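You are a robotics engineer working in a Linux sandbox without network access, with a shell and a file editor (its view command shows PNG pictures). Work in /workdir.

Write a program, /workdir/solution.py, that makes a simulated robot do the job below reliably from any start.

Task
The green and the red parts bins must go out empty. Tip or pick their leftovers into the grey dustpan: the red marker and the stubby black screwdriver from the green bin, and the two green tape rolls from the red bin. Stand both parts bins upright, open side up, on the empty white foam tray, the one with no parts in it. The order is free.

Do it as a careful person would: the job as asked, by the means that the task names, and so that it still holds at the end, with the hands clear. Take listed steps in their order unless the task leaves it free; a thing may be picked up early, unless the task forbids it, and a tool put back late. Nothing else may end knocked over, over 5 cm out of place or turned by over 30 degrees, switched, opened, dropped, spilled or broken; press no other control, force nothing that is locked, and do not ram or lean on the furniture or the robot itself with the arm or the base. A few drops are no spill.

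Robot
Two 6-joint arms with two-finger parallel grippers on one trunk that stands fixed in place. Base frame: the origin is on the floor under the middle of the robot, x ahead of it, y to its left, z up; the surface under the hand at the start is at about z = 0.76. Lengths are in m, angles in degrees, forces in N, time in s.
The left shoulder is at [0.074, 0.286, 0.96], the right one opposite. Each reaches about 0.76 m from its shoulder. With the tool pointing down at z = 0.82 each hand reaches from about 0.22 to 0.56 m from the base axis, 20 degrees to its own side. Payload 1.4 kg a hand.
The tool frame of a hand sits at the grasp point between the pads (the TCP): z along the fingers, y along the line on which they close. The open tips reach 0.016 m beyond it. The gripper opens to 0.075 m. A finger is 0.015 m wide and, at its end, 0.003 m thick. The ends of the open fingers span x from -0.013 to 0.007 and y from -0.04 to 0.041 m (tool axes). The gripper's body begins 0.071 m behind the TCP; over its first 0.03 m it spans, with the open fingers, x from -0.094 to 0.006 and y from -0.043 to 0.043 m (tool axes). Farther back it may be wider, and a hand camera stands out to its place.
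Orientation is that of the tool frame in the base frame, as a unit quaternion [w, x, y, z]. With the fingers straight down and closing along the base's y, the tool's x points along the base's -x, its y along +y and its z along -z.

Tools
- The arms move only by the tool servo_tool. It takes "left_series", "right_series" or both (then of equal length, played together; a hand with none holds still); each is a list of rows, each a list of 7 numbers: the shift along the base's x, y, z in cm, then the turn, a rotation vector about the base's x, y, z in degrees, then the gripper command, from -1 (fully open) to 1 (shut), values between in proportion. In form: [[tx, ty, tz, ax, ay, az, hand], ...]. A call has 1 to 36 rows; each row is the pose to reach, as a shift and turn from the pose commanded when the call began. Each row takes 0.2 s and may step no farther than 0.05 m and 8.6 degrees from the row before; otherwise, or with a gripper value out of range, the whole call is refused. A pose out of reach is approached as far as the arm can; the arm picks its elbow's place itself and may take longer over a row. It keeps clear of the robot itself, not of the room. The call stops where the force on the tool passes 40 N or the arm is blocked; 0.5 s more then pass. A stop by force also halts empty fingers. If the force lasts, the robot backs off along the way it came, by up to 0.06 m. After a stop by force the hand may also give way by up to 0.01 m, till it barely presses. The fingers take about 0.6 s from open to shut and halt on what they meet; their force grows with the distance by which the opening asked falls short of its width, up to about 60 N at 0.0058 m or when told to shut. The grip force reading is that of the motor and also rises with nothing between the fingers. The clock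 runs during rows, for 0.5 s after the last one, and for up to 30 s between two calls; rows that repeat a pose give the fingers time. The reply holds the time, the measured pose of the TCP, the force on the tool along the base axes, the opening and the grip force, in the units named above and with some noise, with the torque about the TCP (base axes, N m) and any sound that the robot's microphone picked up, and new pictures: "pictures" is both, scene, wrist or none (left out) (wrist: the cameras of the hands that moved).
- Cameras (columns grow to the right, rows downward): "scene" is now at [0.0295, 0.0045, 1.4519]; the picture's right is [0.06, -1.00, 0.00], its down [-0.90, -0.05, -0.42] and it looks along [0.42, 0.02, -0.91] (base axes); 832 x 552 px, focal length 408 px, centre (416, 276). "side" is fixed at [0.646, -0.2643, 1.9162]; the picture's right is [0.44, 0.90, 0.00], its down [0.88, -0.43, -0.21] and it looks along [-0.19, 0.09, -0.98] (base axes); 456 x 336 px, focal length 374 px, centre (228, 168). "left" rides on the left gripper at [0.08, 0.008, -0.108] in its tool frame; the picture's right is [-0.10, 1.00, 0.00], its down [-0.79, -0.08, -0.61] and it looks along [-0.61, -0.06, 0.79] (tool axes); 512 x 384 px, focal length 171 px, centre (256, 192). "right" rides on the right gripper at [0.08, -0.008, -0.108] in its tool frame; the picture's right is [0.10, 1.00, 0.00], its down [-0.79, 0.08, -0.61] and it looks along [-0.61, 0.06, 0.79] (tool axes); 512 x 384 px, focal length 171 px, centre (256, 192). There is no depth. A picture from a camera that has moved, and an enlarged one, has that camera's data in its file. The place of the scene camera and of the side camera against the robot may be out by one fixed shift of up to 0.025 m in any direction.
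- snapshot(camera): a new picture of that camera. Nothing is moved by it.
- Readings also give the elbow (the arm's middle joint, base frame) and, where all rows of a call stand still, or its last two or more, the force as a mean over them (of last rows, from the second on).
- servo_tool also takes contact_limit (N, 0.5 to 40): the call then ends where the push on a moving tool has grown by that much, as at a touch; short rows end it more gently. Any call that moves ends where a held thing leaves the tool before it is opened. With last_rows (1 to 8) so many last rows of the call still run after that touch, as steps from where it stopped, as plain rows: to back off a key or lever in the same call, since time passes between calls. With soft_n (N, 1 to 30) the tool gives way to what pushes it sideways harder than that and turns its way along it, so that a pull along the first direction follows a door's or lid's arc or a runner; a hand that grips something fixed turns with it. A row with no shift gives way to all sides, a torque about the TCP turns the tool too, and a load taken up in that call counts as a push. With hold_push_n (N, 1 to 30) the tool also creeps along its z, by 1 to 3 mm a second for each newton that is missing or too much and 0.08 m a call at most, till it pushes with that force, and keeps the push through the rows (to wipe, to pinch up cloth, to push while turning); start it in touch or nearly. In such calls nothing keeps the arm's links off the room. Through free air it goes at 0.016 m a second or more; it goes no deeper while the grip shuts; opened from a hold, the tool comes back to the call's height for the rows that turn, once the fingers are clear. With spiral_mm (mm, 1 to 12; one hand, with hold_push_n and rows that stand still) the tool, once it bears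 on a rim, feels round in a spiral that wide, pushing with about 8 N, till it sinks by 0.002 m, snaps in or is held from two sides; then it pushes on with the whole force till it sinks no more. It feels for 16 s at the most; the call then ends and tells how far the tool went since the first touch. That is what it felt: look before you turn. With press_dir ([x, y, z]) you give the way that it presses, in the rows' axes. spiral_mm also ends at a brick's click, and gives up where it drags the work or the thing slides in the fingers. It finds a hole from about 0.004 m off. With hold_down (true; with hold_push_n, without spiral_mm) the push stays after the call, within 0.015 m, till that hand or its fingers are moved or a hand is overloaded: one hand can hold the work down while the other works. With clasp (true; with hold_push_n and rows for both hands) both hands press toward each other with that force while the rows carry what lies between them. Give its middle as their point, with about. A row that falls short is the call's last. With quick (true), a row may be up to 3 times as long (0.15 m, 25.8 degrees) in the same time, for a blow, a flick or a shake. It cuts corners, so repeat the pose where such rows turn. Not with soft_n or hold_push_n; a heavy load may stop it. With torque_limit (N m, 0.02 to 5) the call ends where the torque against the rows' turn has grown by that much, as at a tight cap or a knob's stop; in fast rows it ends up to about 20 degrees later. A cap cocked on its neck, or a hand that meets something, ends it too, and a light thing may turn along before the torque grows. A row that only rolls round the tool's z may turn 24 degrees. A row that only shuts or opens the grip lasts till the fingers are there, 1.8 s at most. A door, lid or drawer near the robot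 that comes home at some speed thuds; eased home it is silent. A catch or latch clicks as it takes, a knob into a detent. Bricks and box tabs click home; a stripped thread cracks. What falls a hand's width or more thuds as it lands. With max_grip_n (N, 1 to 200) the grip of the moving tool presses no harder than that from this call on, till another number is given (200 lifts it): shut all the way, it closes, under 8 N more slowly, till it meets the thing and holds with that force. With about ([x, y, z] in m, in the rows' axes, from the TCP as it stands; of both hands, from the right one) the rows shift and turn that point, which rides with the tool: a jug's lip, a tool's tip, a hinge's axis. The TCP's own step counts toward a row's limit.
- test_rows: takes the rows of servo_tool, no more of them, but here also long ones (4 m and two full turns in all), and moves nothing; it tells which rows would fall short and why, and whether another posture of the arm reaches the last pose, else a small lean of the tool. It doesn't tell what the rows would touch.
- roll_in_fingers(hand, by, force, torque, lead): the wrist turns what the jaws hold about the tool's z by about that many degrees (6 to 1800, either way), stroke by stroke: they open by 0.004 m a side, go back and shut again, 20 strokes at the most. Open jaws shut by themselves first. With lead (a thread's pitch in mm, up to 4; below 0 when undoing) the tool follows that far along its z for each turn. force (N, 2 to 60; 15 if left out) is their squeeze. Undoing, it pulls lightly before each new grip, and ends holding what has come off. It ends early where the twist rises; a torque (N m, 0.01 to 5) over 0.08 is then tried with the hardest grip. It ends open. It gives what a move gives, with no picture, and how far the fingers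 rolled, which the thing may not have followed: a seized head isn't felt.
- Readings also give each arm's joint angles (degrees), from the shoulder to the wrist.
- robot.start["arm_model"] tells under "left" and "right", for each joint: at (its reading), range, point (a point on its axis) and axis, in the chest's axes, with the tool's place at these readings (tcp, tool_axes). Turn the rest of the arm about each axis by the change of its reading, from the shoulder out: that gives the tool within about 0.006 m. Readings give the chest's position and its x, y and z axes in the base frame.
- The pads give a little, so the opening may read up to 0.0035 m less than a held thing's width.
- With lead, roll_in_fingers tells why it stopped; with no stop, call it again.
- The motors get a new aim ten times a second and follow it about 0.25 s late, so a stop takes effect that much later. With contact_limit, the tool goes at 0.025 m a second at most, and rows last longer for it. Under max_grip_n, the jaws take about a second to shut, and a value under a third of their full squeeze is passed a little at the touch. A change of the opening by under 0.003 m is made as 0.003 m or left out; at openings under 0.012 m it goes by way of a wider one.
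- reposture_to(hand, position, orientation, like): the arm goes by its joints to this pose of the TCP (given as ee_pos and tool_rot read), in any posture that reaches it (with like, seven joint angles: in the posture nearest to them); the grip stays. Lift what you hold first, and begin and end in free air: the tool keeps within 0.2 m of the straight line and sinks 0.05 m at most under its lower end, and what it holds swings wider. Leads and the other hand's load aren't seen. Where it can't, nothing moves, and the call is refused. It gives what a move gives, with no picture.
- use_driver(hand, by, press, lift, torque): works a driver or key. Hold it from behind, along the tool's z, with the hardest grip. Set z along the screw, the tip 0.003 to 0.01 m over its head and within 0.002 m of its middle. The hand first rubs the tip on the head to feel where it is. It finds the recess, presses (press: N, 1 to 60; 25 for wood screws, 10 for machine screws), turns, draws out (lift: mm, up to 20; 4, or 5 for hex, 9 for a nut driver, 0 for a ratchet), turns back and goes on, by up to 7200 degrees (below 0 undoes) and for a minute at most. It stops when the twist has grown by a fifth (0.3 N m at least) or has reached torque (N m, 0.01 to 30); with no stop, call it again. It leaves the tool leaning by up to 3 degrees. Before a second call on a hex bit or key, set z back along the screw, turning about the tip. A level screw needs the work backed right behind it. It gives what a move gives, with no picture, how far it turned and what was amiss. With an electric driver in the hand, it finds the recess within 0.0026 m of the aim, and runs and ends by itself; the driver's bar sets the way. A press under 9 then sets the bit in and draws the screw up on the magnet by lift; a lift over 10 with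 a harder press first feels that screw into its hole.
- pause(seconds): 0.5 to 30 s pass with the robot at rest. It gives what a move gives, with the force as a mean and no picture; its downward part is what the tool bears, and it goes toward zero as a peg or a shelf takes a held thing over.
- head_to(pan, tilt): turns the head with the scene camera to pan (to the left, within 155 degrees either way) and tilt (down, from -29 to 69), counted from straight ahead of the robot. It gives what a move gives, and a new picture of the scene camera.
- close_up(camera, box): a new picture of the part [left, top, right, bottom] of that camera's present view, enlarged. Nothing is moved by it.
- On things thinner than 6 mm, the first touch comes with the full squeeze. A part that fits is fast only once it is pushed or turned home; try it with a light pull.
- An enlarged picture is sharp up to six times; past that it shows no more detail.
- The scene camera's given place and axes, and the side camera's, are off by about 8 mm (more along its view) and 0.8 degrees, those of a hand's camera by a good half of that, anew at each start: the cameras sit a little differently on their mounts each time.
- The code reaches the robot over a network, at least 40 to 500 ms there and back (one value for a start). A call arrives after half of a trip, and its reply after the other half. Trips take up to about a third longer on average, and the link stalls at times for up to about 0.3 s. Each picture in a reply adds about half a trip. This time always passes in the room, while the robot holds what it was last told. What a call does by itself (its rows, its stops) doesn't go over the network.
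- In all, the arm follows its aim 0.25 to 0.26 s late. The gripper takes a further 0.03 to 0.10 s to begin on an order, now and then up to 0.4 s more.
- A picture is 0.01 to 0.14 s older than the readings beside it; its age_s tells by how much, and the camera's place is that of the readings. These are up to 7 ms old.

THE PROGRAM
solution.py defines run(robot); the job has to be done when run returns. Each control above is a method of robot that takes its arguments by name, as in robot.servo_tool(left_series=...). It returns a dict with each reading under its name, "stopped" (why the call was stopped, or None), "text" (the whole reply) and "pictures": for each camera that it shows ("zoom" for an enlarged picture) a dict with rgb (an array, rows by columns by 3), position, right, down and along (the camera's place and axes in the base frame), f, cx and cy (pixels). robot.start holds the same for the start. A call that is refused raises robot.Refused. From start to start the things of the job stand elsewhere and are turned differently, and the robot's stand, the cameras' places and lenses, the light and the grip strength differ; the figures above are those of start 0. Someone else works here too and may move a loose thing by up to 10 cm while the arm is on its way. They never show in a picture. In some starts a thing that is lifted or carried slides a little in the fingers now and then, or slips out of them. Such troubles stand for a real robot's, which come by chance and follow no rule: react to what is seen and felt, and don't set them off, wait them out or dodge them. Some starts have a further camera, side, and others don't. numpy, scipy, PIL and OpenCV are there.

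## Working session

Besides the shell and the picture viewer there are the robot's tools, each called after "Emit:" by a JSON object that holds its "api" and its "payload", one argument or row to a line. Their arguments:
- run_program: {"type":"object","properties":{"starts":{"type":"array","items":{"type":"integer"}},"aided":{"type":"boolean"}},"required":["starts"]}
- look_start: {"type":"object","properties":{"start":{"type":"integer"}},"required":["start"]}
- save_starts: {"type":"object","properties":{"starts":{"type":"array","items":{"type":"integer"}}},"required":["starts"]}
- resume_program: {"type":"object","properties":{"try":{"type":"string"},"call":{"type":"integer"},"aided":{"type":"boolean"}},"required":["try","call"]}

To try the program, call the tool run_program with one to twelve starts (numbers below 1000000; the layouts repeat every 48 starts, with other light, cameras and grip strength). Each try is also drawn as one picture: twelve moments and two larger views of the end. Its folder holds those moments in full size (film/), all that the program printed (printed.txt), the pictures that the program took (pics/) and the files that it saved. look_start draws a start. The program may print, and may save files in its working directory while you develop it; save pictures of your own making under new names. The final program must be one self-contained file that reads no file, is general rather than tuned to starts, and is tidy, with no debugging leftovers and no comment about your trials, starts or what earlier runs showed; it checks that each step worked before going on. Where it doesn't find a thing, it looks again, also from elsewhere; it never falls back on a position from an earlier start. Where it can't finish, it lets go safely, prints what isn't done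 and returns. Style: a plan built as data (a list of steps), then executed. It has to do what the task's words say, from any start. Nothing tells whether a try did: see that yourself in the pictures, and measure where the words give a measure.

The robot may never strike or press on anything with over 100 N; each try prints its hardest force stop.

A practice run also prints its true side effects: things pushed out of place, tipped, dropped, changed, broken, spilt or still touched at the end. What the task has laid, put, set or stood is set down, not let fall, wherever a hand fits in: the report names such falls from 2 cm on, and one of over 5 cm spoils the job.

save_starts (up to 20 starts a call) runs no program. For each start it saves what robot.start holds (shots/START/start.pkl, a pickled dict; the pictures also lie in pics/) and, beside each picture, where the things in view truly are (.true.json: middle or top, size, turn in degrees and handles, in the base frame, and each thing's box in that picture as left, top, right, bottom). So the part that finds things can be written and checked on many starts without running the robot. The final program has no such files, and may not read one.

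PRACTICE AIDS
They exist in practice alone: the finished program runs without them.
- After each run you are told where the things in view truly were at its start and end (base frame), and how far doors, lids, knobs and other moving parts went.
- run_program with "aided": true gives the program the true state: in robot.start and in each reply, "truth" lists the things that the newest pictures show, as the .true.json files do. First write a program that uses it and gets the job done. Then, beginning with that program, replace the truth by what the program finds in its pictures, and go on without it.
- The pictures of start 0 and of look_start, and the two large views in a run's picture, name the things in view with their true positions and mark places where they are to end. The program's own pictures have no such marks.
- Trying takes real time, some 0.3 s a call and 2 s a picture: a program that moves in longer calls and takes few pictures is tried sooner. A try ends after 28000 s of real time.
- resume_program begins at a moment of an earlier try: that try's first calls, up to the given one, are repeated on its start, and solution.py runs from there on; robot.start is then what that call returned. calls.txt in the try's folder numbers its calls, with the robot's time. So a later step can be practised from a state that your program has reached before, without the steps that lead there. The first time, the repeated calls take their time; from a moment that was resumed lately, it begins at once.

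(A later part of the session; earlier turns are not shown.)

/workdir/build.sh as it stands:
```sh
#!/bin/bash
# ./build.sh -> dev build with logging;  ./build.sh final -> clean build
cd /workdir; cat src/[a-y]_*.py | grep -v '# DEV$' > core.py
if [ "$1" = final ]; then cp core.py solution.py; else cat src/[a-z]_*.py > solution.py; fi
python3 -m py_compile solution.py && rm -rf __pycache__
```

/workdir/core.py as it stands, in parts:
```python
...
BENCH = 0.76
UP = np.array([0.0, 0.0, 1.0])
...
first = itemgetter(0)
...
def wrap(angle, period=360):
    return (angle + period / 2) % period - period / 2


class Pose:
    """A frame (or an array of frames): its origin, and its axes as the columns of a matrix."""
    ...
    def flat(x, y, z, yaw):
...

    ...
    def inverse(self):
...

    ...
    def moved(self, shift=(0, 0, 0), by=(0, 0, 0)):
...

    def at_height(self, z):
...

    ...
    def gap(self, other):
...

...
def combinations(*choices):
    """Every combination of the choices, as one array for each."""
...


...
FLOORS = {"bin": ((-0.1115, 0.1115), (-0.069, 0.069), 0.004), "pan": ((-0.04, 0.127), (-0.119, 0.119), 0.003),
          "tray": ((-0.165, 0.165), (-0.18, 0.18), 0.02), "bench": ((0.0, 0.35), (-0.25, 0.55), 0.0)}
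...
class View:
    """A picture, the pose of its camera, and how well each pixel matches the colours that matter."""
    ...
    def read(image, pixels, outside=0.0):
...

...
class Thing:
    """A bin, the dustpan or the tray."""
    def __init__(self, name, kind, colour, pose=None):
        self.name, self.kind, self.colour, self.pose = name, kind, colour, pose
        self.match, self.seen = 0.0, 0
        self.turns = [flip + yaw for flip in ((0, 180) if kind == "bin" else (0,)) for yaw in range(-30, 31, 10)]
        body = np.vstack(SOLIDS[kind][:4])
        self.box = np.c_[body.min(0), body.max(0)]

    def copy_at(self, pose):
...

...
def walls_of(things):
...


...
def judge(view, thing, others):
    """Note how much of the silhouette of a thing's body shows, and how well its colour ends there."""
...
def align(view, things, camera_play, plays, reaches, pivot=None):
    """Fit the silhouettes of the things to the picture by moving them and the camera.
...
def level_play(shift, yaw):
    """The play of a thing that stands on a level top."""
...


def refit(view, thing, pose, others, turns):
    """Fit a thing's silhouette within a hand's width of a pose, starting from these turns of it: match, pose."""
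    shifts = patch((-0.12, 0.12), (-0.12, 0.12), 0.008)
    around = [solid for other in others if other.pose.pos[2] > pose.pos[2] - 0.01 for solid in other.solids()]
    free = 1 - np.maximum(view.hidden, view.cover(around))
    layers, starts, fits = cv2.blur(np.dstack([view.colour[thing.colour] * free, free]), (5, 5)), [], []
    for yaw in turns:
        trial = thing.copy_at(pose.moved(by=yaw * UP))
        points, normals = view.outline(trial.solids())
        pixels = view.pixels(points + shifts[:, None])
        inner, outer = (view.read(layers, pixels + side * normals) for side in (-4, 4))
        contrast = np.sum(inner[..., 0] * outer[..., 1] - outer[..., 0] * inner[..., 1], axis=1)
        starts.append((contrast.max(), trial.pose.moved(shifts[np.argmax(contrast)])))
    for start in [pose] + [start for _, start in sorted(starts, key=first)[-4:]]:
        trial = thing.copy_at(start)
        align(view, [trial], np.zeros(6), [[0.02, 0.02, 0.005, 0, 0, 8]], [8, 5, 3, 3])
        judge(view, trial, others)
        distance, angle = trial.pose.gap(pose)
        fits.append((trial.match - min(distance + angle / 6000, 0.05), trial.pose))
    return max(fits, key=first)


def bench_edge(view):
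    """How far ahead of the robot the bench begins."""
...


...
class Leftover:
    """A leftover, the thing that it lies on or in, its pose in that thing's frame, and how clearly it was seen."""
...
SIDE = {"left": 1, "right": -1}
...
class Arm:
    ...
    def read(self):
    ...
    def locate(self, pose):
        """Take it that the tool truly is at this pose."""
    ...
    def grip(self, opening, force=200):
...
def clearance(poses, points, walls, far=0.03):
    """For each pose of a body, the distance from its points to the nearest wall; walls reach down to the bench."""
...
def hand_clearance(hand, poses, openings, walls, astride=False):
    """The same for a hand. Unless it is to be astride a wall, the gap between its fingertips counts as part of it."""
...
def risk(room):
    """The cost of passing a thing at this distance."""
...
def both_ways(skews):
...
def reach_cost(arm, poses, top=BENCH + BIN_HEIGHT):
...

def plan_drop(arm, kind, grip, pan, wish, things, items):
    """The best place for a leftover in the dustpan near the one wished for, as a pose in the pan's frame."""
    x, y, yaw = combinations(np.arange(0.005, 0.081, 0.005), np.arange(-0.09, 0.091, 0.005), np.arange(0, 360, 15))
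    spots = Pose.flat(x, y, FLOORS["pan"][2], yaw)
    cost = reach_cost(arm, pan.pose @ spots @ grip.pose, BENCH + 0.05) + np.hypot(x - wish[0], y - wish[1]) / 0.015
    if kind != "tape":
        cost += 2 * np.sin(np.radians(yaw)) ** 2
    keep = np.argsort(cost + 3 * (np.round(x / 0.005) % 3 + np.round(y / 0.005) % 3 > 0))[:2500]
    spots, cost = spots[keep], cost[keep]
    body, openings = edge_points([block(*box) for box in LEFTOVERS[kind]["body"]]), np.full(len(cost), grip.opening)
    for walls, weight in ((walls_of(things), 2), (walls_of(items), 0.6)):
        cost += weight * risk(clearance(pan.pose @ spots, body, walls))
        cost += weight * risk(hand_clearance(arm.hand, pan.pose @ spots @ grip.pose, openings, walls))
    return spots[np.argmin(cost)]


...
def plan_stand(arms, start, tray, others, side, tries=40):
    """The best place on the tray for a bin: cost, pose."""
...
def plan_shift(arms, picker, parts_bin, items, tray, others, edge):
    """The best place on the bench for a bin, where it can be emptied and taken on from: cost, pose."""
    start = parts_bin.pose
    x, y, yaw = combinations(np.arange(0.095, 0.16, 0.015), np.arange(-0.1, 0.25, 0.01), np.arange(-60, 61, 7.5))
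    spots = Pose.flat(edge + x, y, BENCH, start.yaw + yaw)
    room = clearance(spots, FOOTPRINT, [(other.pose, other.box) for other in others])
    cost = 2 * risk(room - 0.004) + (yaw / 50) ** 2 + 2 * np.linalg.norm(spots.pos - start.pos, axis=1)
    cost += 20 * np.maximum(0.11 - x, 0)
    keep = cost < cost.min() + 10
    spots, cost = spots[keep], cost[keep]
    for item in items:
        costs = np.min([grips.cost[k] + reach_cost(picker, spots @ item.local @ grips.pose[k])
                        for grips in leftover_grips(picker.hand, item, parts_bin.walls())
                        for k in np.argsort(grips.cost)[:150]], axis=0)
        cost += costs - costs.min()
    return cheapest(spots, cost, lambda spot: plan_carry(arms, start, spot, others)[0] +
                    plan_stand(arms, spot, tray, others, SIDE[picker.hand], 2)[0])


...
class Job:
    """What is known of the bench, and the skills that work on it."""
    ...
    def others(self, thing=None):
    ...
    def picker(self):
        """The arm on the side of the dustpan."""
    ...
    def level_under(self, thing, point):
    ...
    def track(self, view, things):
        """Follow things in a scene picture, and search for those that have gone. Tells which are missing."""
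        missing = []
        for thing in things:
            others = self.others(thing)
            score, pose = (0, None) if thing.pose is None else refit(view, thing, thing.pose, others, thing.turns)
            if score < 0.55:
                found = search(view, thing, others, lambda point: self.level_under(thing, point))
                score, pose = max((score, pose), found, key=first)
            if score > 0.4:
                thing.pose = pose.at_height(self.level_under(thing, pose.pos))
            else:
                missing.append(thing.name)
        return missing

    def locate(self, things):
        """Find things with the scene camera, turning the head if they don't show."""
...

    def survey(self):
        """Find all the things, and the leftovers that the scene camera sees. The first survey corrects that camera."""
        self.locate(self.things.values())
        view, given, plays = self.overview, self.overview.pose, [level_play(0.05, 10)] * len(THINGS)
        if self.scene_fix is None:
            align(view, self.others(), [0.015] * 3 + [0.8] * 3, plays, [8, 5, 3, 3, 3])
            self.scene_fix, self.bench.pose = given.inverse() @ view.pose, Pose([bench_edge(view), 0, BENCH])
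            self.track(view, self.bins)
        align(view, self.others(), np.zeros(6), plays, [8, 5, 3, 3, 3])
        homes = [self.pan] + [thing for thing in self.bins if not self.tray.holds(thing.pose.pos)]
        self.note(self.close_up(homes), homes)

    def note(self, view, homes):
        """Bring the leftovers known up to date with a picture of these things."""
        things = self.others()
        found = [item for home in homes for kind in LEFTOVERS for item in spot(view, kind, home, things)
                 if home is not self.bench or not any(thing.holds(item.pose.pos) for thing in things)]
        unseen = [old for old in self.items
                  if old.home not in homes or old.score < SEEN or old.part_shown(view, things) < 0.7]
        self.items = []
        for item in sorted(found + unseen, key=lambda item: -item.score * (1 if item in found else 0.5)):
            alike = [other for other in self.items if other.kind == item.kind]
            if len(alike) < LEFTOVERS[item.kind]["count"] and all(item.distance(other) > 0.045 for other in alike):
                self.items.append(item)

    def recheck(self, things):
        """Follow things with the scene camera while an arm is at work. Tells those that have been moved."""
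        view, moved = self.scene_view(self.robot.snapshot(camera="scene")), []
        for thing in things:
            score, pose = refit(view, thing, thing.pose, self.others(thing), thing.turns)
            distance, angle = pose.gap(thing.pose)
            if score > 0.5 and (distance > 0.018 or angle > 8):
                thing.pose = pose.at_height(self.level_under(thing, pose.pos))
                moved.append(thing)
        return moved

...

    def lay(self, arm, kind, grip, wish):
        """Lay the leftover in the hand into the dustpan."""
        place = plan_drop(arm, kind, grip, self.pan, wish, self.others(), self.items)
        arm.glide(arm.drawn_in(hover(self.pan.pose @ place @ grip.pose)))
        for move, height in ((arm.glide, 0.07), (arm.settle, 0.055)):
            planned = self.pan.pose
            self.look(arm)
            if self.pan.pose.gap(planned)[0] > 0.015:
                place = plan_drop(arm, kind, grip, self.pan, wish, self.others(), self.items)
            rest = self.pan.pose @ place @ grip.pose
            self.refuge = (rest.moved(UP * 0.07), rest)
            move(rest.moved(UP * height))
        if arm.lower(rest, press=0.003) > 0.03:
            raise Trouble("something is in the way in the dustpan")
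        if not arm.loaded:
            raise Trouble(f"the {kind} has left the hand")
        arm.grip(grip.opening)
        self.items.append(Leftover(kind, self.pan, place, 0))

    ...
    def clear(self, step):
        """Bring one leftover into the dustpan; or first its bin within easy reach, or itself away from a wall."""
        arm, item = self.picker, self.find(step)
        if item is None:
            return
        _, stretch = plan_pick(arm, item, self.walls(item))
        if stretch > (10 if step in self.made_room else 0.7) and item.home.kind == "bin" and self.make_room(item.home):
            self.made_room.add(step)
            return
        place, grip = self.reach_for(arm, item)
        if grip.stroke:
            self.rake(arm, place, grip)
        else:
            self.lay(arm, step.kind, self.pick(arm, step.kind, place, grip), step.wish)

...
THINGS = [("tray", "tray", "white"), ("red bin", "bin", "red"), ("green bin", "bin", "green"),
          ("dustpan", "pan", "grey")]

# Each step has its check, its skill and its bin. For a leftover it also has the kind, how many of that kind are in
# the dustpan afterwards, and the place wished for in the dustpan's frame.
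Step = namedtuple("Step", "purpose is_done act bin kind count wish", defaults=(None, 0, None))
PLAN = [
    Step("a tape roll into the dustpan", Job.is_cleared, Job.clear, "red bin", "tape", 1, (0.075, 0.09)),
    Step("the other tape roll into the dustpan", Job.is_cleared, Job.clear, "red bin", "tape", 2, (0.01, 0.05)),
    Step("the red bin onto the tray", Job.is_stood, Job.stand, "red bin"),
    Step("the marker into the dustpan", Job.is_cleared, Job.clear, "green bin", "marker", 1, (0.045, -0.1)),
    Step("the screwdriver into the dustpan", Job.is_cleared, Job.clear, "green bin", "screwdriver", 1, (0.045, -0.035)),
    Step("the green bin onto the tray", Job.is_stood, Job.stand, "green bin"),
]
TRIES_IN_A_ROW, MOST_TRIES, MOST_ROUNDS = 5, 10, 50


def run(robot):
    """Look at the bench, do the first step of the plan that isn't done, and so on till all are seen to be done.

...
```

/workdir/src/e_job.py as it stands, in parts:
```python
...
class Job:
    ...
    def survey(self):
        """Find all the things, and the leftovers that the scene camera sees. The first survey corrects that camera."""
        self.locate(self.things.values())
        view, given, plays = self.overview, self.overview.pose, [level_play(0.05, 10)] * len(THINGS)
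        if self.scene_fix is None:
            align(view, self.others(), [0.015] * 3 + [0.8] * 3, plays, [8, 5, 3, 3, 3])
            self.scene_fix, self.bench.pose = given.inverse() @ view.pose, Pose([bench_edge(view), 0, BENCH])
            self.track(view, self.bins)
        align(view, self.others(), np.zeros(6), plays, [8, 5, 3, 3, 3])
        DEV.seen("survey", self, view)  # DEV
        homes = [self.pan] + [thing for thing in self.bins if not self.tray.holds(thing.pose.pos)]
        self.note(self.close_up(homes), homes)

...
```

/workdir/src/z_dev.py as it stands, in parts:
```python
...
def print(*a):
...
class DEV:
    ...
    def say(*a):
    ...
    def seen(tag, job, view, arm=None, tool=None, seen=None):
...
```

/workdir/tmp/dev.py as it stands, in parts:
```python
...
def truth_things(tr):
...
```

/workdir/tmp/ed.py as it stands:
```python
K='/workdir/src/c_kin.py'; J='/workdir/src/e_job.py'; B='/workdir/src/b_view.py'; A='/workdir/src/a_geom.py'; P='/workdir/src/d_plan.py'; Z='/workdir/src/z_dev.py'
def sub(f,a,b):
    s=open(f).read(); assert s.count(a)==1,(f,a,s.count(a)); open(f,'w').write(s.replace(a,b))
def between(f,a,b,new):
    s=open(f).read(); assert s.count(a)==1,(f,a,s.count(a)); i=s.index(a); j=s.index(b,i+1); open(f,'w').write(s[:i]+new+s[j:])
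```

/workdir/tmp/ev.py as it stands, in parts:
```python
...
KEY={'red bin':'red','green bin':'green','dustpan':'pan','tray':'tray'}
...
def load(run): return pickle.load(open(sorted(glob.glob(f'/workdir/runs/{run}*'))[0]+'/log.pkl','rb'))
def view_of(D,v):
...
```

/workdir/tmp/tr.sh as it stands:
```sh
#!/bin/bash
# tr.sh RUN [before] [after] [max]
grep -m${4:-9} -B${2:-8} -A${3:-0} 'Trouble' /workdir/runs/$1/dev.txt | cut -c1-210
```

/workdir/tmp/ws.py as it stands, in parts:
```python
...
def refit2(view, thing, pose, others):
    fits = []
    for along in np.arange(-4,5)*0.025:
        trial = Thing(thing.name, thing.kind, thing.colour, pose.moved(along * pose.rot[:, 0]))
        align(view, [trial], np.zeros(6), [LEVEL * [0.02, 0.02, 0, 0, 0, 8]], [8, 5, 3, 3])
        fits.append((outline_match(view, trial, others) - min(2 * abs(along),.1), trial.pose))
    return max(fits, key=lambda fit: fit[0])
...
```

```bash
cd /workdir && grep -v -E 'settle|lower' runs/021_start66/dev.txt | cut -c1-190 | sed -n '36,100p'
```

```text
   drop tape 4.7 [0.045 0.    0.003] -90.00000000000001
  [63] look dus 0.97/85 d [ 2.4  3.8 -3. ] [-1.1  2.   0.1]
  [65] look dus 0.84/108 d [0.3 1.2 1.3] [1.  0.7 0.5]
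  [73] survey tra 0.96/93 red 0.81/78 gre 0.87/84 dus 0.94/95 | tra 0.561,-0.362,0 red 0.469,0.120,176 gre 0.511,-0.062,180 dus 0.480,0.365,0 edge 0.372
  [74]   dus/ta 0.065,0.070,0 s0.92 | dus/ta 0.045,-0.003,0 s0.89 | gre/ma -0.021,0.000,-180 s0.97 | gre/sc 0.066,0.005,82 s0.76 |
Next: the red bin onto the tray
   carry red bin 3.4 right [0.06  0.073 0.103] 0.018 [-0.028 -0.094  0.02 ] 180 tilt 35
  [77] look tra 0.00/24 red 0.97/131 gre 0.92/135 dus 0.00/23 d [-1.8 10.1  0.8] [ 0.4  0.5 -0.1]
  [81] look tra 0.00/25 red 0.90/142 gre 0.92/134 dus 0.00/10 d [-1.6  2.6 -0.7] [ 0.  -0.2 -0.1]
   recheck red bin 0.72 0.004 179
Trouble: the red bin is not where it was
  [89] survey tra 0.96/93 red 0.81/78 gre 0.90/82 dus 0.94/94 | tra 0.561,-0.362,0 red 0.469,0.119,176 gre 0.511,-0.062,179 dus 0.480,0.365,0 edge 0.372
  [90]   dus/ta 0.065,0.070,0 s0.92 | dus/ta 0.045,-0.003,0 s0.89 | gre/ma -0.021,0.000,-180 s0.97 | gre/sc 0.066,0.005,83 s0.76 |
Next: the red bin onto the tray
   carry red bin 3.0 right [0.06  0.073 0.103] 0.018 [-0.028 -0.094  0.02 ] 180 tilt 35
  [93] look tra 0.00/26 red 0.91/112 gre 0.91/135 dus 0.00/18 d [ 0.7 -0.7  0.7] [-0.   0.2  0.1]
  [95] look tra 0.00/24 red 0.91/108 gre 0.91/135 dus 0.00/7 d [ 0.7 -0.7  0.2] [ 0.  -0.4 -0.2]
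   recheck red bin 0.74 0.004 179
Trouble: the red bin is not where it was
  [102] survey tra 0.96/93 red 0.80/78 gre 0.89/83 dus 0.94/94 | tra 0.561,-0.362,0 red 0.469,0.120,176 gre 0.511,-0.062,180 dus 0.480,0.365,0 edge 0.372
  [103]   dus/ta 0.065,0.070,0 s0.92 | dus/ta 0.045,-0.003,0 s0.89 | gre/ma -0.021,0.000,-180 s0.98 | gre/sc 0.066,0.005,83 s0.75 |
Next: the red bin onto the tray
   carry red bin 3.0 right [0.06  0.073 0.103] 0.018 [-0.028 -0.094  0.02 ] 180 tilt 35
  [106] look tra 0.00/25 red 0.92/157 gre 0.92/138 dus 0.00/21 d [ 0.2  1.2 -0.5] [-0.2  0.3 -0.2]
  [111] look tra 0.00/26 red 0.91/110 gre 0.91/131 dus 0.00/6 d [-1.3 -1.3  0.2] [ 0.3 -0.1  0.5]
  [116] look tra 0.00/22 red 0.92/149 gre 0.95/133 dus 0.00/4 d [ 0.2  1.8 -0.6] [-0.2 -0.3 -0.4]
   recheck red bin 0.73 0.004 179
Trouble: the red bin is not where it was
  [126] survey tra 0.96/93 red 0.81/78 gre 0.90/82 dus 0.95/94 | tra 0.561,-0.362,0 red 0.469,0.119,176 gre 0.511,-0.062,179 dus 0.480,0.365,0 edge 0.372
  [127]   dus/ta 0.065,0.070,0 s0.92 | dus/ta 0.045,-0.003,0 s0.89 | gre/ma -0.021,0.000,-180 s0.97 | gre/sc 0.066,0.005,82 s0.75 |
Next: the red bin onto the tray
   carry red bin 3.0 right [0.06  0.073 0.103] 0.018 [-0.028 -0.094  0.02 ] 180 tilt 35
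  [130] look tra 0.00/26 red 0.91/110 gre 0.92/136 dus 0.00/20 d [ 0.4 -1.   0.9] [0.1 0.5 0.2]
  [133] look tra 0.00/23 red 0.91/151 gre 0.94/136 dus 0.00/7 d [ 0.2  0.9 -0.8] [-0.  -0.4 -0.4]
   recheck red bin 0.72 0.004 179
Trouble: the red bin is not where it was
  [142] survey tra 0.96/93 red 0.81/78 gre 0.89/84 dus 0.94/94 | tra 0.561,-0.362,0 red 0.469,0.120,176 gre 0.511,-0.062,179 dus 0.480,0.365,0 edge 0.372
  [143]   dus/ta 0.065,0.070,0 s0.92 | dus/ta 0.045,-0.003,0 s0.88 | gre/ma -0.021,0.000,-180 s0.97 | gre/sc 0.066,0.004,82 s0.75 |
Next: the red bin onto the tray
   carry red bin 2.9 right [0.06  0.073 0.103] 0.018 [-0.028 -0.094  0.02 ] 180 tilt 35
  [146] look tra 0.00/26 red 0.91/112 gre 0.91/136 dus 0.00/20 d [ 0.1 -0.9  0.4] [0.1 0.5 0.4]
  [148] look tra 0.00/26 red 0.87/147 gre 0.92/135 dus 0.00/8 d [ 0.5 -0.2 -0.1] [-0.2 -0.3 -0.3]
   recheck red bin 0.72 0.004 179
Trouble: the red bin is not where it was
  [155] survey tra 0.96/93 red 0.81/78 gre 0.89/82 dus 0.94/94 | tra 0.561,-0.362,0 red 0.469,0.119,176 gre 0.511,-0.062,179 dus 0.480,0.365,0 edge 0.372
  [156]   dus/ta 0.065,0.070,0 s0.92 | dus/ta 0.045,-0.003,0 s0.88 | gre/ma -0.021,0.000,-180 s0.97 | gre/sc 0.066,0.004,82 s0.76 |
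Next: the marker into the dustpan
   carry green bin 0.1 right [0.    0.073 0.095] 0.03 [ 0.11 -0.06  0.  ] 179 tilt 18
  [158] look tra 0.99/77 red 0.00/28 gre 0.92/119 d [ 3.2 -1.6  0.1] [ 0.4 -0.7 -0. ]
  [162] look tra 0.96/74 red 0.00/26 gre 0.91/127 d [-0.1 -0.5 -0.5] [ 0.2 -0.3 -0.1]
   recheck green bin 0.83 0.005 1
   width 0.0027
  [167] watch tra 0.84/45 red 0.77/81 gre 0.72/155 d [ 2.3 -1.2  0. ] [-0.  -0.   0.8]
  [172] watch tra 0.88/37 red 0.76/84 gre 0.72/149 d [ 1.6 -2.5  0. ] [ 0.   0.  -0.6]
  [177] survey tra 0.97/92 red 0.81/78 gre 0.84/78 dus 0.95/95 | tra 0.561,-0.362,0 red 0.469,0.120,177 gre 0.483,-0.060,179 dus 0.480,0.365,0 edge 0.372
  [178]   dus/ta 0.065,0.070,0 s0.92 | dus/ta 0.045,-0.003,0 s0.89 | gre/ma -0.020,-0.000,-179 s0.98 | gre/sc 0.067,0.007,85 s0.75 |
Next: the marker into the dustpan
  [181] look tra 0.96/37 red 1.00/39 gre 0.98/109 d [-7.2 -2.  -1.4] [ 0.1 -1.8 -0.8]
  [181]   gre/ma -0.020,-0.002,180 s0.92 | old:gre/sc 0.067,0.007,85 s0.75 |
   pick marker 0.6 0.046 0
  [187] look gre 0.64/61 d [-0.  -0.3  2.3] [ 0.  -0.8  0.4]
   close [] 0.0
   width 0.0159
   drop marker 2.9 [ 0.05  -0.085  0.003] -15.000000000000002
  [193] look red 0.99/88 gre 0.00/25 dus 0.95/90 d [ 2.3  1.4 -2.1] [-0.4  0.6  0.1]
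```

```bash
cd /workdir && grep -v -E 'settle|lower' runs/021_start70/dev.txt | cut -c1-190 | sed -n '34,104p'; tmp/tr.sh 021_start67 4 2 2 | tail -8
```

```text
  [49] look red 0.97/37 dus 0.86/245 d [-0.1  0.1  1.2] [ 0.1 -0.1 -0.1]
  [55] survey tra 0.70/97 red 0.88/81 gre 0.75/82 dus 0.94/80 | tra 0.524,-0.434,-90 red 0.500,0.047,172 gre 0.404,-0.131,179 dus 0.428,0.279,-0 edge 0.320
  [56]   dus/ta 0.070,0.075,0 s0.93 | dus/ta 0.015,0.026,0 s0.90 | gre/ma -0.027,-0.001,179 s0.98 | gre/sc 0.059,0.004,83 s0.82 |
Next: the red bin onto the tray
   carry red bin 0.1 left [ 0.    -0.073  0.095] 0.03 [0.125 0.06  0.   ] 179 tilt 25
  [58] look tra 0.00/27 red 0.92/129 gre 0.00/25 dus 0.90/75 d [ 3.  -2.6 -4.7] [-0.5  0.8 -0.6]
  [63] look tra 0.00/22 red 0.95/95 gre 0.00/23 dus 0.97/75 d [ 0.2  2.6 -0.1] [-0.7  0.  -0.4]
   recheck red bin 0.86 0.005 1
   width 0.0028
  [70] watch tra 0.60/194 red 0.80/135 gre 0.59/158 dus 0.00/27 d [ 1.4 -0.3  0. ] [0.  0.  1.7]
  [75] watch tra 0.61/193 red 0.79/101 gre 0.57/156 dus 0.00/2 d [-0.5 -2.2  0. ] [-0.   0.  -0.2]
  [81] survey tra 0.70/102 red 0.88/92 gre 0.75/87 dus 0.92/70 | tra 0.524,-0.434,-90 red 0.442,0.059,178 gre 0.404,-0.130,178 dus 0.428,0.278,-0 edge 0.320
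  [82]   dus/ta 0.069,0.076,0 s0.93 | dus/ta 0.015,0.026,0 s0.90 | gre/ma -0.027,-0.001,-180 s0.98 | gre/sc 0.059,0.007,85 s0.82 |
Next: the red bin onto the tray
   carry red bin 2.0 right [0.    0.073 0.103] 0.018 [ 0.    -0.042  0.02 ] 180 tilt 35
  [85] look tra 0.00/13 red 0.93/84 gre 0.96/85 dus 0.00/17 d [-19.6  15.2  -1.9] [-3.9 -0.7  1.2]
  [88] look tra 0.00/7 red 0.91/124 gre 0.95/85 d [ 1.4  1.6 -1.3] [-0.1 -0.1 -1. ]
   recheck red bin 0.9 0.007 1
   width 0.0028
  [97] hold 0.94/73 d [-2.7 -0.3 11.5] [-0.7 -5.4  0.6] w 0.0028
  [98] watch red 0.98/100 gre 0.83/67 dus 0.99/54 d [ 12.1  -8.9 -20.3] [ 0.8  0.1 -0.5]
  [101] hold 0.76/76 d [-5.9 -0.3 15.5] [-0.6 -6.3 -0. ] w 0.0028
  [102] watch tra 0.63/86 red 0.95/167 gre 0.59/127 d [20.1 18.6 -5.5] [1.  5.5 0.6]
  [107] hold 0.77/76 d [-6.5 -0.3 15.6] [-0.5 -6.3  0. ] w 0.0028
  [108] watch tra 0.67/161 red 0.92/168 gre 0.63/125 d [ 3.  -0.9 -4.7] [ 0.5  1.  -0.7]
   search red bin 0.59
  [116] survey tra 0.63/84 red 0.42/82 gre 0.75/87 dus 0.96/100 | tra 0.524,-0.433,-90 red 0.453,-0.391,93 gre 0.403,-0.132,178 dus 0.428,0.280,0 edge 0.320
  [117]   dus/ta 0.071,0.073,0 s0.93 | dus/ta 0.015,0.025,0 s0.89 | gre/ma -0.028,-0.003,-180 s0.98 | gre/sc 0.058,0.005,85 s0.80 |
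Next: the marker into the dustpan
  [120] look tra 0.00/4 red 0.84/57 gre 0.73/123 dus 0.98/50 d [ 0.1  2.7 -2. ] [ 1.1  1.  -1. ]
  [120]   gre/ma -0.029,-0.002,-180 s0.96 | gre/sc 0.058,0.001,82 s0.69 |
   pick marker 1.8 0.046 0
  [123] look gre 0.72/60 d [-0.  -0.3  1.9] [-0.  -0.7 -0.1]
   close [] 0.0
   width 0.0157
   drop marker 2.4 [ 0.065 -0.075  0.003] 0.0
  [132] look tra 0.00/9 red 0.00/6 gre 0.99/61 dus 0.95/96 d [-3.6  4.6  2.7] [-0.3 -0.9 -0.5]
  [134] look tra 0.00/10 gre 0.98/64 dus 0.91/122 d [ 1.4  0.9 -0.7] [-0.2 -0.4  0.2]
   search red bin 0.59
  [140] survey tra 0.63/84 red 0.42/82 gre 0.75/87 dus 0.96/99 | tra 0.524,-0.433,-90 red 0.453,-0.391,93 gre 0.403,-0.132,178 dus 0.428,0.280,1 edge 0.320
  [141]   dus/ta 0.070,0.073,0 s0.93 | dus/ta 0.015,0.025,0 s0.89 | dus/ma 0.061,-0.078,-10 s0.81 | gre/sc 0.058,0.005,85 s0.81 |
Next: the screwdriver into the dustpan
  [144] look tra 0.84/33 red 0.80/63 gre 0.97/135 dus 1.00/86 d [-1.1 -7.6 -3.3] [0.6 2.6 1. ]
  [144]   gre/sc 0.066,-0.002,81 s0.76 |
   pick screwdriver 15.2 0.0 0.028
  [146] look tra 0.73/38 red 0.78/58 gre 0.93/118 dus 1.00/77 d [ 0.2 -0.7  0.6] [-0.  -0.2  0. ]
  [146]   gre/sc 0.069,0.003,85 s0.75 |
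   pick screwdriver 16.3 0.0 0.028
  [151] look tra 0.00/27 red 0.00/30 gre 0.87/120 dus 0.96/37 d [ 0.4  0.2 -0.5] [-0.  -0.2 -0.2]
  [151]   gre/sc 0.067,0.003,89 s0.75 |
   pick screwdriver 16.6 0.0 0.028
  [157] look tra 0.51/35 red 1.00/57 gre 0.87/164 dus 0.00/21 d [0.3 3.5 0. ] [-0.5 -0.3  0.3]
   close [0.] 0.33
   eased [-0.0002 -0.0073  0.0232] [-0.1, 0.5, 0.6]
   search red bin 0.6
  [169] survey tra 0.64/84 red 0.42/82 gre 0.74/86 dus 0.96/100 | tra 0.524,-0.433,-90 red 0.453,-0.391,93 gre 0.403,-0.132,178 dus 0.428,0.280,0 edge 0.320
  [170]   dus/ta 0.070,0.073,0 s0.93 | dus/ta 0.015,0.025,0 s0.89 | dus/ma 0.061,-0.078,-10 s0.81 | gre/sc 0.058,0.005,86 s0.81 |
Next: the screwdriver into the dustpan
  [173] look tra 0.23/33 red 0.00/18 gre 0.88/155 d [-1.5  0.2  2.3] [ 0.1 -0.4 -0.1]
  [173]   gre/sc 0.066,0.011,94 s0.55 |
   pick screwdriver 11.3 0.0 0.028
  [176] look tra 0.00/20 red 0.00/15 gre 0.94/164 d [ 1.8  1.9 -0.8] [-0.1  0.4  0.2]
  [176]   gre/sc 0.066,0.011,91 s0.54 |
   pick screwdriver 17.9 0.0 0.028
  [181] look tra 0.00/23 red 0.00/16 gre 0.90/172 d [-0.4 -0.4 -0.3] [-0.1 -0.  -0.1]
  [181]   gre/sc 0.066,0.011,93 s0.53 |
   pick screwdriver 11.4 0.0 0.028
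  [184] look tra 0.00/20 red 0.00/18 gre 0.94/164 d [0.5 0.6 0.3] [-0.1  0.1  0.2]
  [184]   gre/sc 0.069,0.008,76 s0.55 |
   pick screwdriver 52.5 0.06 0
Trouble: the hand has no room to take the screwdriver
--
   settle [-0.0008 -0.0001  0.0004] 0.2
   lower None [0.0007 0.0009 0.0066] [-0.2, -0.4, 2.1]
   lower None [-0.0007 -0.0004 -0.0008] [-3.7, -6.1, 0.3]
   recheck red bin 0.73 0.019 1
Trouble: the red bin is not where it was
  [94] survey tra 0.98/86 red 0.83/68 gre 0.97/84 dus 1.00/64 | tra 0.449,-0.391,-1 red 0.390,0.110,175 gre 0.402,-0.087,179 dus 0.376,0.340,-0 edge 0.262
  [95]   dus/ta 0.073,0.076,0 s0.94 | dus/ta 0.020,0.022,0 s0.91 | gre/ma -0.020,0.001,180 s0.97 | gre/sc 0.067,0.006,87 s0.85 |
```

```bash
cd /workdir/tmp && cat > e5.py <<'E'
from ed import *
between(J,'    def survey(self):','        DEV.seen("survey"','''    def correct_camera(self, view):
        """Fit the scene camera's pose to the things. The tray is nearly square, so both of its turns are tried."""
        given, things = view.pose, self.others()
        for _ in range(2):
            starts, fits = [thing.pose for thing in things], []
            for yaw in (0, 90):
                view.pose = given
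                trials = [thing.copy_at(pose.moved(by=UP * yaw * (thing is self.tray)))
                          for thing, pose in zip(things, starts)]
                align(view, trials, [0.015] * 3 + [0.8] * 3, [level_play(0.05, 10)] * len(things), [14, 10, 7, 5, 3, 3])
                fits.append((sum(trial.match for trial in trials), view.pose, trials))
                DEV.say("   camera", yaw, [round(t.match, 2) for t in trials], view.pose.pos - given.pos)  # DEV
            _, view.pose, trials = max(fits, key=first)
            for thing, trial in zip(things, trials):
                thing.pose = trial.pose
            self.track(view, self.bins)
        self.scene_fix, self.bench.pose = given.inverse() @ view.pose, Pose([bench_edge(view), 0, BENCH])

    def survey(self):
        """Find all the things, and the leftovers that the scene camera sees."""
        self.locate(self.things.values())
        view = self.overview
        if self.scene_fix is None:
            self.correct_camera(view)
        align(view, self.others(), np.zeros(6), [level_play(0.05, 10)] * len(THINGS), [8, 5, 3, 3, 3])
''')
sub(J,'''            starts, fits = [thing.pose for thing in things], []
''','''            fits = []
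''')
sub(J,'''                trials = [thing.copy_at(pose.moved(by=UP * yaw * (thing is self.tray)))
                          for thing, pose in zip(things, starts)]
''','''                trials = [thing.copy_at(thing.pose.moved(by=UP * yaw * (thing is self.tray))) for thing in things]
''')
between(J,'''            score, pose = refit(view, thing, thing.pose, self.others(thing), thing.turns)
            distance, angle = pose.gap(thing.pose)''','''                thing.pose = pose.at_height(self.level_under(thing, pose.pos))
                moved''','''            score, pose = refit(view, thing, thing.pose, self.others(thing), TURNS, loyalty=0.15)
            distance, angle = pose.gap(thing.pose)
            DEV.say("   recheck", thing.name, round(score, 2), round(distance, 3), round(angle))  # DEV
            if score > 0.45 and (distance > 0.025 or angle > 10):
''')
sub(J,'''            score, pose = (0, None) if thing.pose is None else refit(view, thing, thing.pose, others, thing.turns)
''','''            turns = both_ways(TURNS) if thing.kind == "bin" else TURNS
            score, pose = (0, None) if thing.pose is None else refit(view, thing, thing.pose, others, turns, 0.04)
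''')
sub(B,'''        self.turns = [flip + yaw for flip in ((0, 180) if kind == "bin" else (0,)) for yaw in range(-30, 31, 10)]
''','')
sub(B,'''def refit(view, thing, pose, others, turns):
    """Fit a thing's silhouette within a hand's width of a pose, starting from these turns of it: match, pose."""
''','''TURNS = range(-30, 31, 10)


def refit(view, thing, pose, others, turns, loyalty=0.0):
    """Fit a thing's silhouette within a hand's width of a pose, starting from these turns of it: match, pose.

    A fit elsewhere has to beat the one at that pose by the loyalty.
    """
''')
sub(B,'''        distance, angle = trial.pose.gap(pose)
        fits.append((trial.match - min(distance + angle / 6000, 0.05), trial.pose))''','''        fits.append((trial.match - loyalty * (start is not pose), trial.pose))''')
sub(J,'''        self.items = []
        for item in sorted(found + unseen,''','''        unseen += [Leftover(old.kind, old.home, old.local, 0) for old in self.items if old.in_pan and old not in unseen]
        self.items = []
        for item in sorted(found + unseen,''')
sub(J,'''        """Bring the leftovers known up to date with a picture of these things."""''','''        """Bring the leftovers known up to date with a picture of these things.

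        One that no longer shows in the dustpan may be covered there, so it is kept in mind with a score of 0.
        """''')
sub(P,'''plan_stand(arms, spot, tray, others, SIDE[picker.hand], 2)[0])''','''min(plan_stand(arms, spot, tray, others, SIDE[picker.hand], 2)[0], 30))''')
between(P,'def plan_drop(','    if kind != "tape":\n        cost += 2','''def plan_drop(arm, kind, grip, pan, wishes, things, items):
    """The best place for a leftover in the dustpan near those wished for, as a pose in the pan's frame."""
    x, y, yaw = combinations(np.arange(0.005, 0.081, 0.005), np.arange(-0.09, 0.091, 0.005), np.arange(0, 360, 15))
    spots = Pose.flat(x, y, FLOORS["pan"][2], yaw)
    cost = np.min([np.hypot(x - wish[0], y - wish[1]) / 0.015 + 3 * rank for rank, wish in enumerate(wishes)], axis=0)
    cost += reach_cost(arm, pan.pose @ spots @ grip.pose, BENCH + 0.05)
''')
sub(P,'''    for walls, weight in ((walls_of(things), 2), (walls_of(items), 0.6)):
        cost += weight * risk(clearance(pan.pose @ spots, body, walls))
        cost += weight * risk(hand_clearance(arm.hand, pan.pose @ spots @ grip.pose, openings, walls))
''','''    for walls, for_body, for_hand in ((walls_of(things), 2, 2), (walls_of(items), 0.8, 0.5)):
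        cost += for_body * risk(clearance(pan.pose @ spots, body, walls))
        cost += for_hand * risk(hand_clearance(arm.hand, pan.pose @ spots @ grip.pose, openings, walls))
''')
s=open(J).read()
s=s.replace('grip, wish)','grip, wishes)').replace('self.pan, wish,','self.pan, wishes,').replace('step.wish)','step.wishes)')
open(J,'w').write(s)
between(J,'# Each step has its check','TRIES_IN_A_ROW, MOST','''# Each step has its check, its skill and its bin. For a leftover it also has the kind, how many of that kind are in
# the dustpan afterwards, and the places wished for in the dustpan's frame, the best one first.
Step = namedtuple("Step", "purpose is_done act bin kind count wishes", defaults=(None, 0, ()))
PLAN = [
    Step("a tape roll into the dustpan", Job.is_cleared, Job.clear,
         "red bin", "tape", 1, ((0.08, 0.09),)),
    Step("the other tape roll into the dustpan", Job.is_cleared, Job.clear,
         "red bin", "tape", 2, ((0.01, 0.05), (0.08, 0.01))),
    Step("the red bin onto the tray", Job.is_stood, Job.stand, "red bin"),
    Step("the marker into the dustpan", Job.is_cleared, Job.clear,
         "green bin", "marker", 1, ((0.045, -0.1),)),
    Step("the screwdriver into the dustpan", Job.is_cleared, Job.clear,
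         "green bin", "screwdriver", 1, ((0.045, -0.035),)),
    Step("the green bin onto the tray", Job.is_stood, Job.stand, "green bin"),
]
''')
E
python3 e5.py && cd .. && ./build.sh && awk 'length>120' core.py; cd tmp && python3 tk.py
cat > gs.py <<'E'
from ev import *
import core, time, collections
class J(Job):
    def __init__(s,T): s.things=T; s.tray=T['tray']; s.bins=[T['red bin'],T['green bin']]; s.bench=Thing('bench','bench','bench')
res=collections.Counter(); t0=time.time(); n=0; done=set(); E=[]
for run in sorted(glob.glob('/workdir/runs/0*_start*'))[::-1]:
    s=int(run.split('start')[-1])
    if s in done or not glob.glob(run+'/log.pkl'): continue
    try: D=load(run.split('/')[-1]); v=[v for v in D['views'] if v['tag']=='survey'][0]; assert v['call']<6
    except Exception as e: continue
    done.add(s)
    tr=json.load(open(f'/workdir/shots/{s%48}/pics/000_scene.true.json')); TT=truth_things(tr if isinstance(tr,list) else tr['things'])
    V,T,x=view_of(D,v); V.pose=View(x['pictures']['scene'],v['gains']).pose; j=J(T)
    for t in T.values(): t.pose=None
    miss=j.track(V,T.values()); n+=1; pre=T['tray'].pose.yaw
    j.correct_camera(V)
    out=[]
    for name,t in T.items():
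        if KEY[name] not in TT: continue
        true=TT[KEY[name]].pose; judge(V,t,j.others(t))
        e=(t.pose.pos-true.pos)[:2]; ey=abs(wrap(t.pose.yaw-true.yaw,180 if name=='tray' else 360)); E.append(np.linalg.norm(e))
        ok=np.linalg.norm(e)<.027 and ey<4; res[ok]+=1
        if not ok or t.match<.72: print(s,name,e,round(ey),round(t.match,2))
    if abs(wrap(pre,180))>20: print(s,'tray first at',round(pre))
print(res,(time.time()-t0)/n,len(done),np.percentile(E,[50,90,100]))
E
python3 gs.py
```

```text
Counter({('same', np.True_): 243, ('move', np.True_): 243}) 0.13351334465874565
70 tray first at -89
51 tray first at -91
0 green bin [-0.005 -0.005] 1 0.69
10 tray first at -90
5 tray first at -90
11 tray first at -91
Counter({np.True_: 216}) 2.2129019433801824 55 [0.01  0.017 0.023]
```

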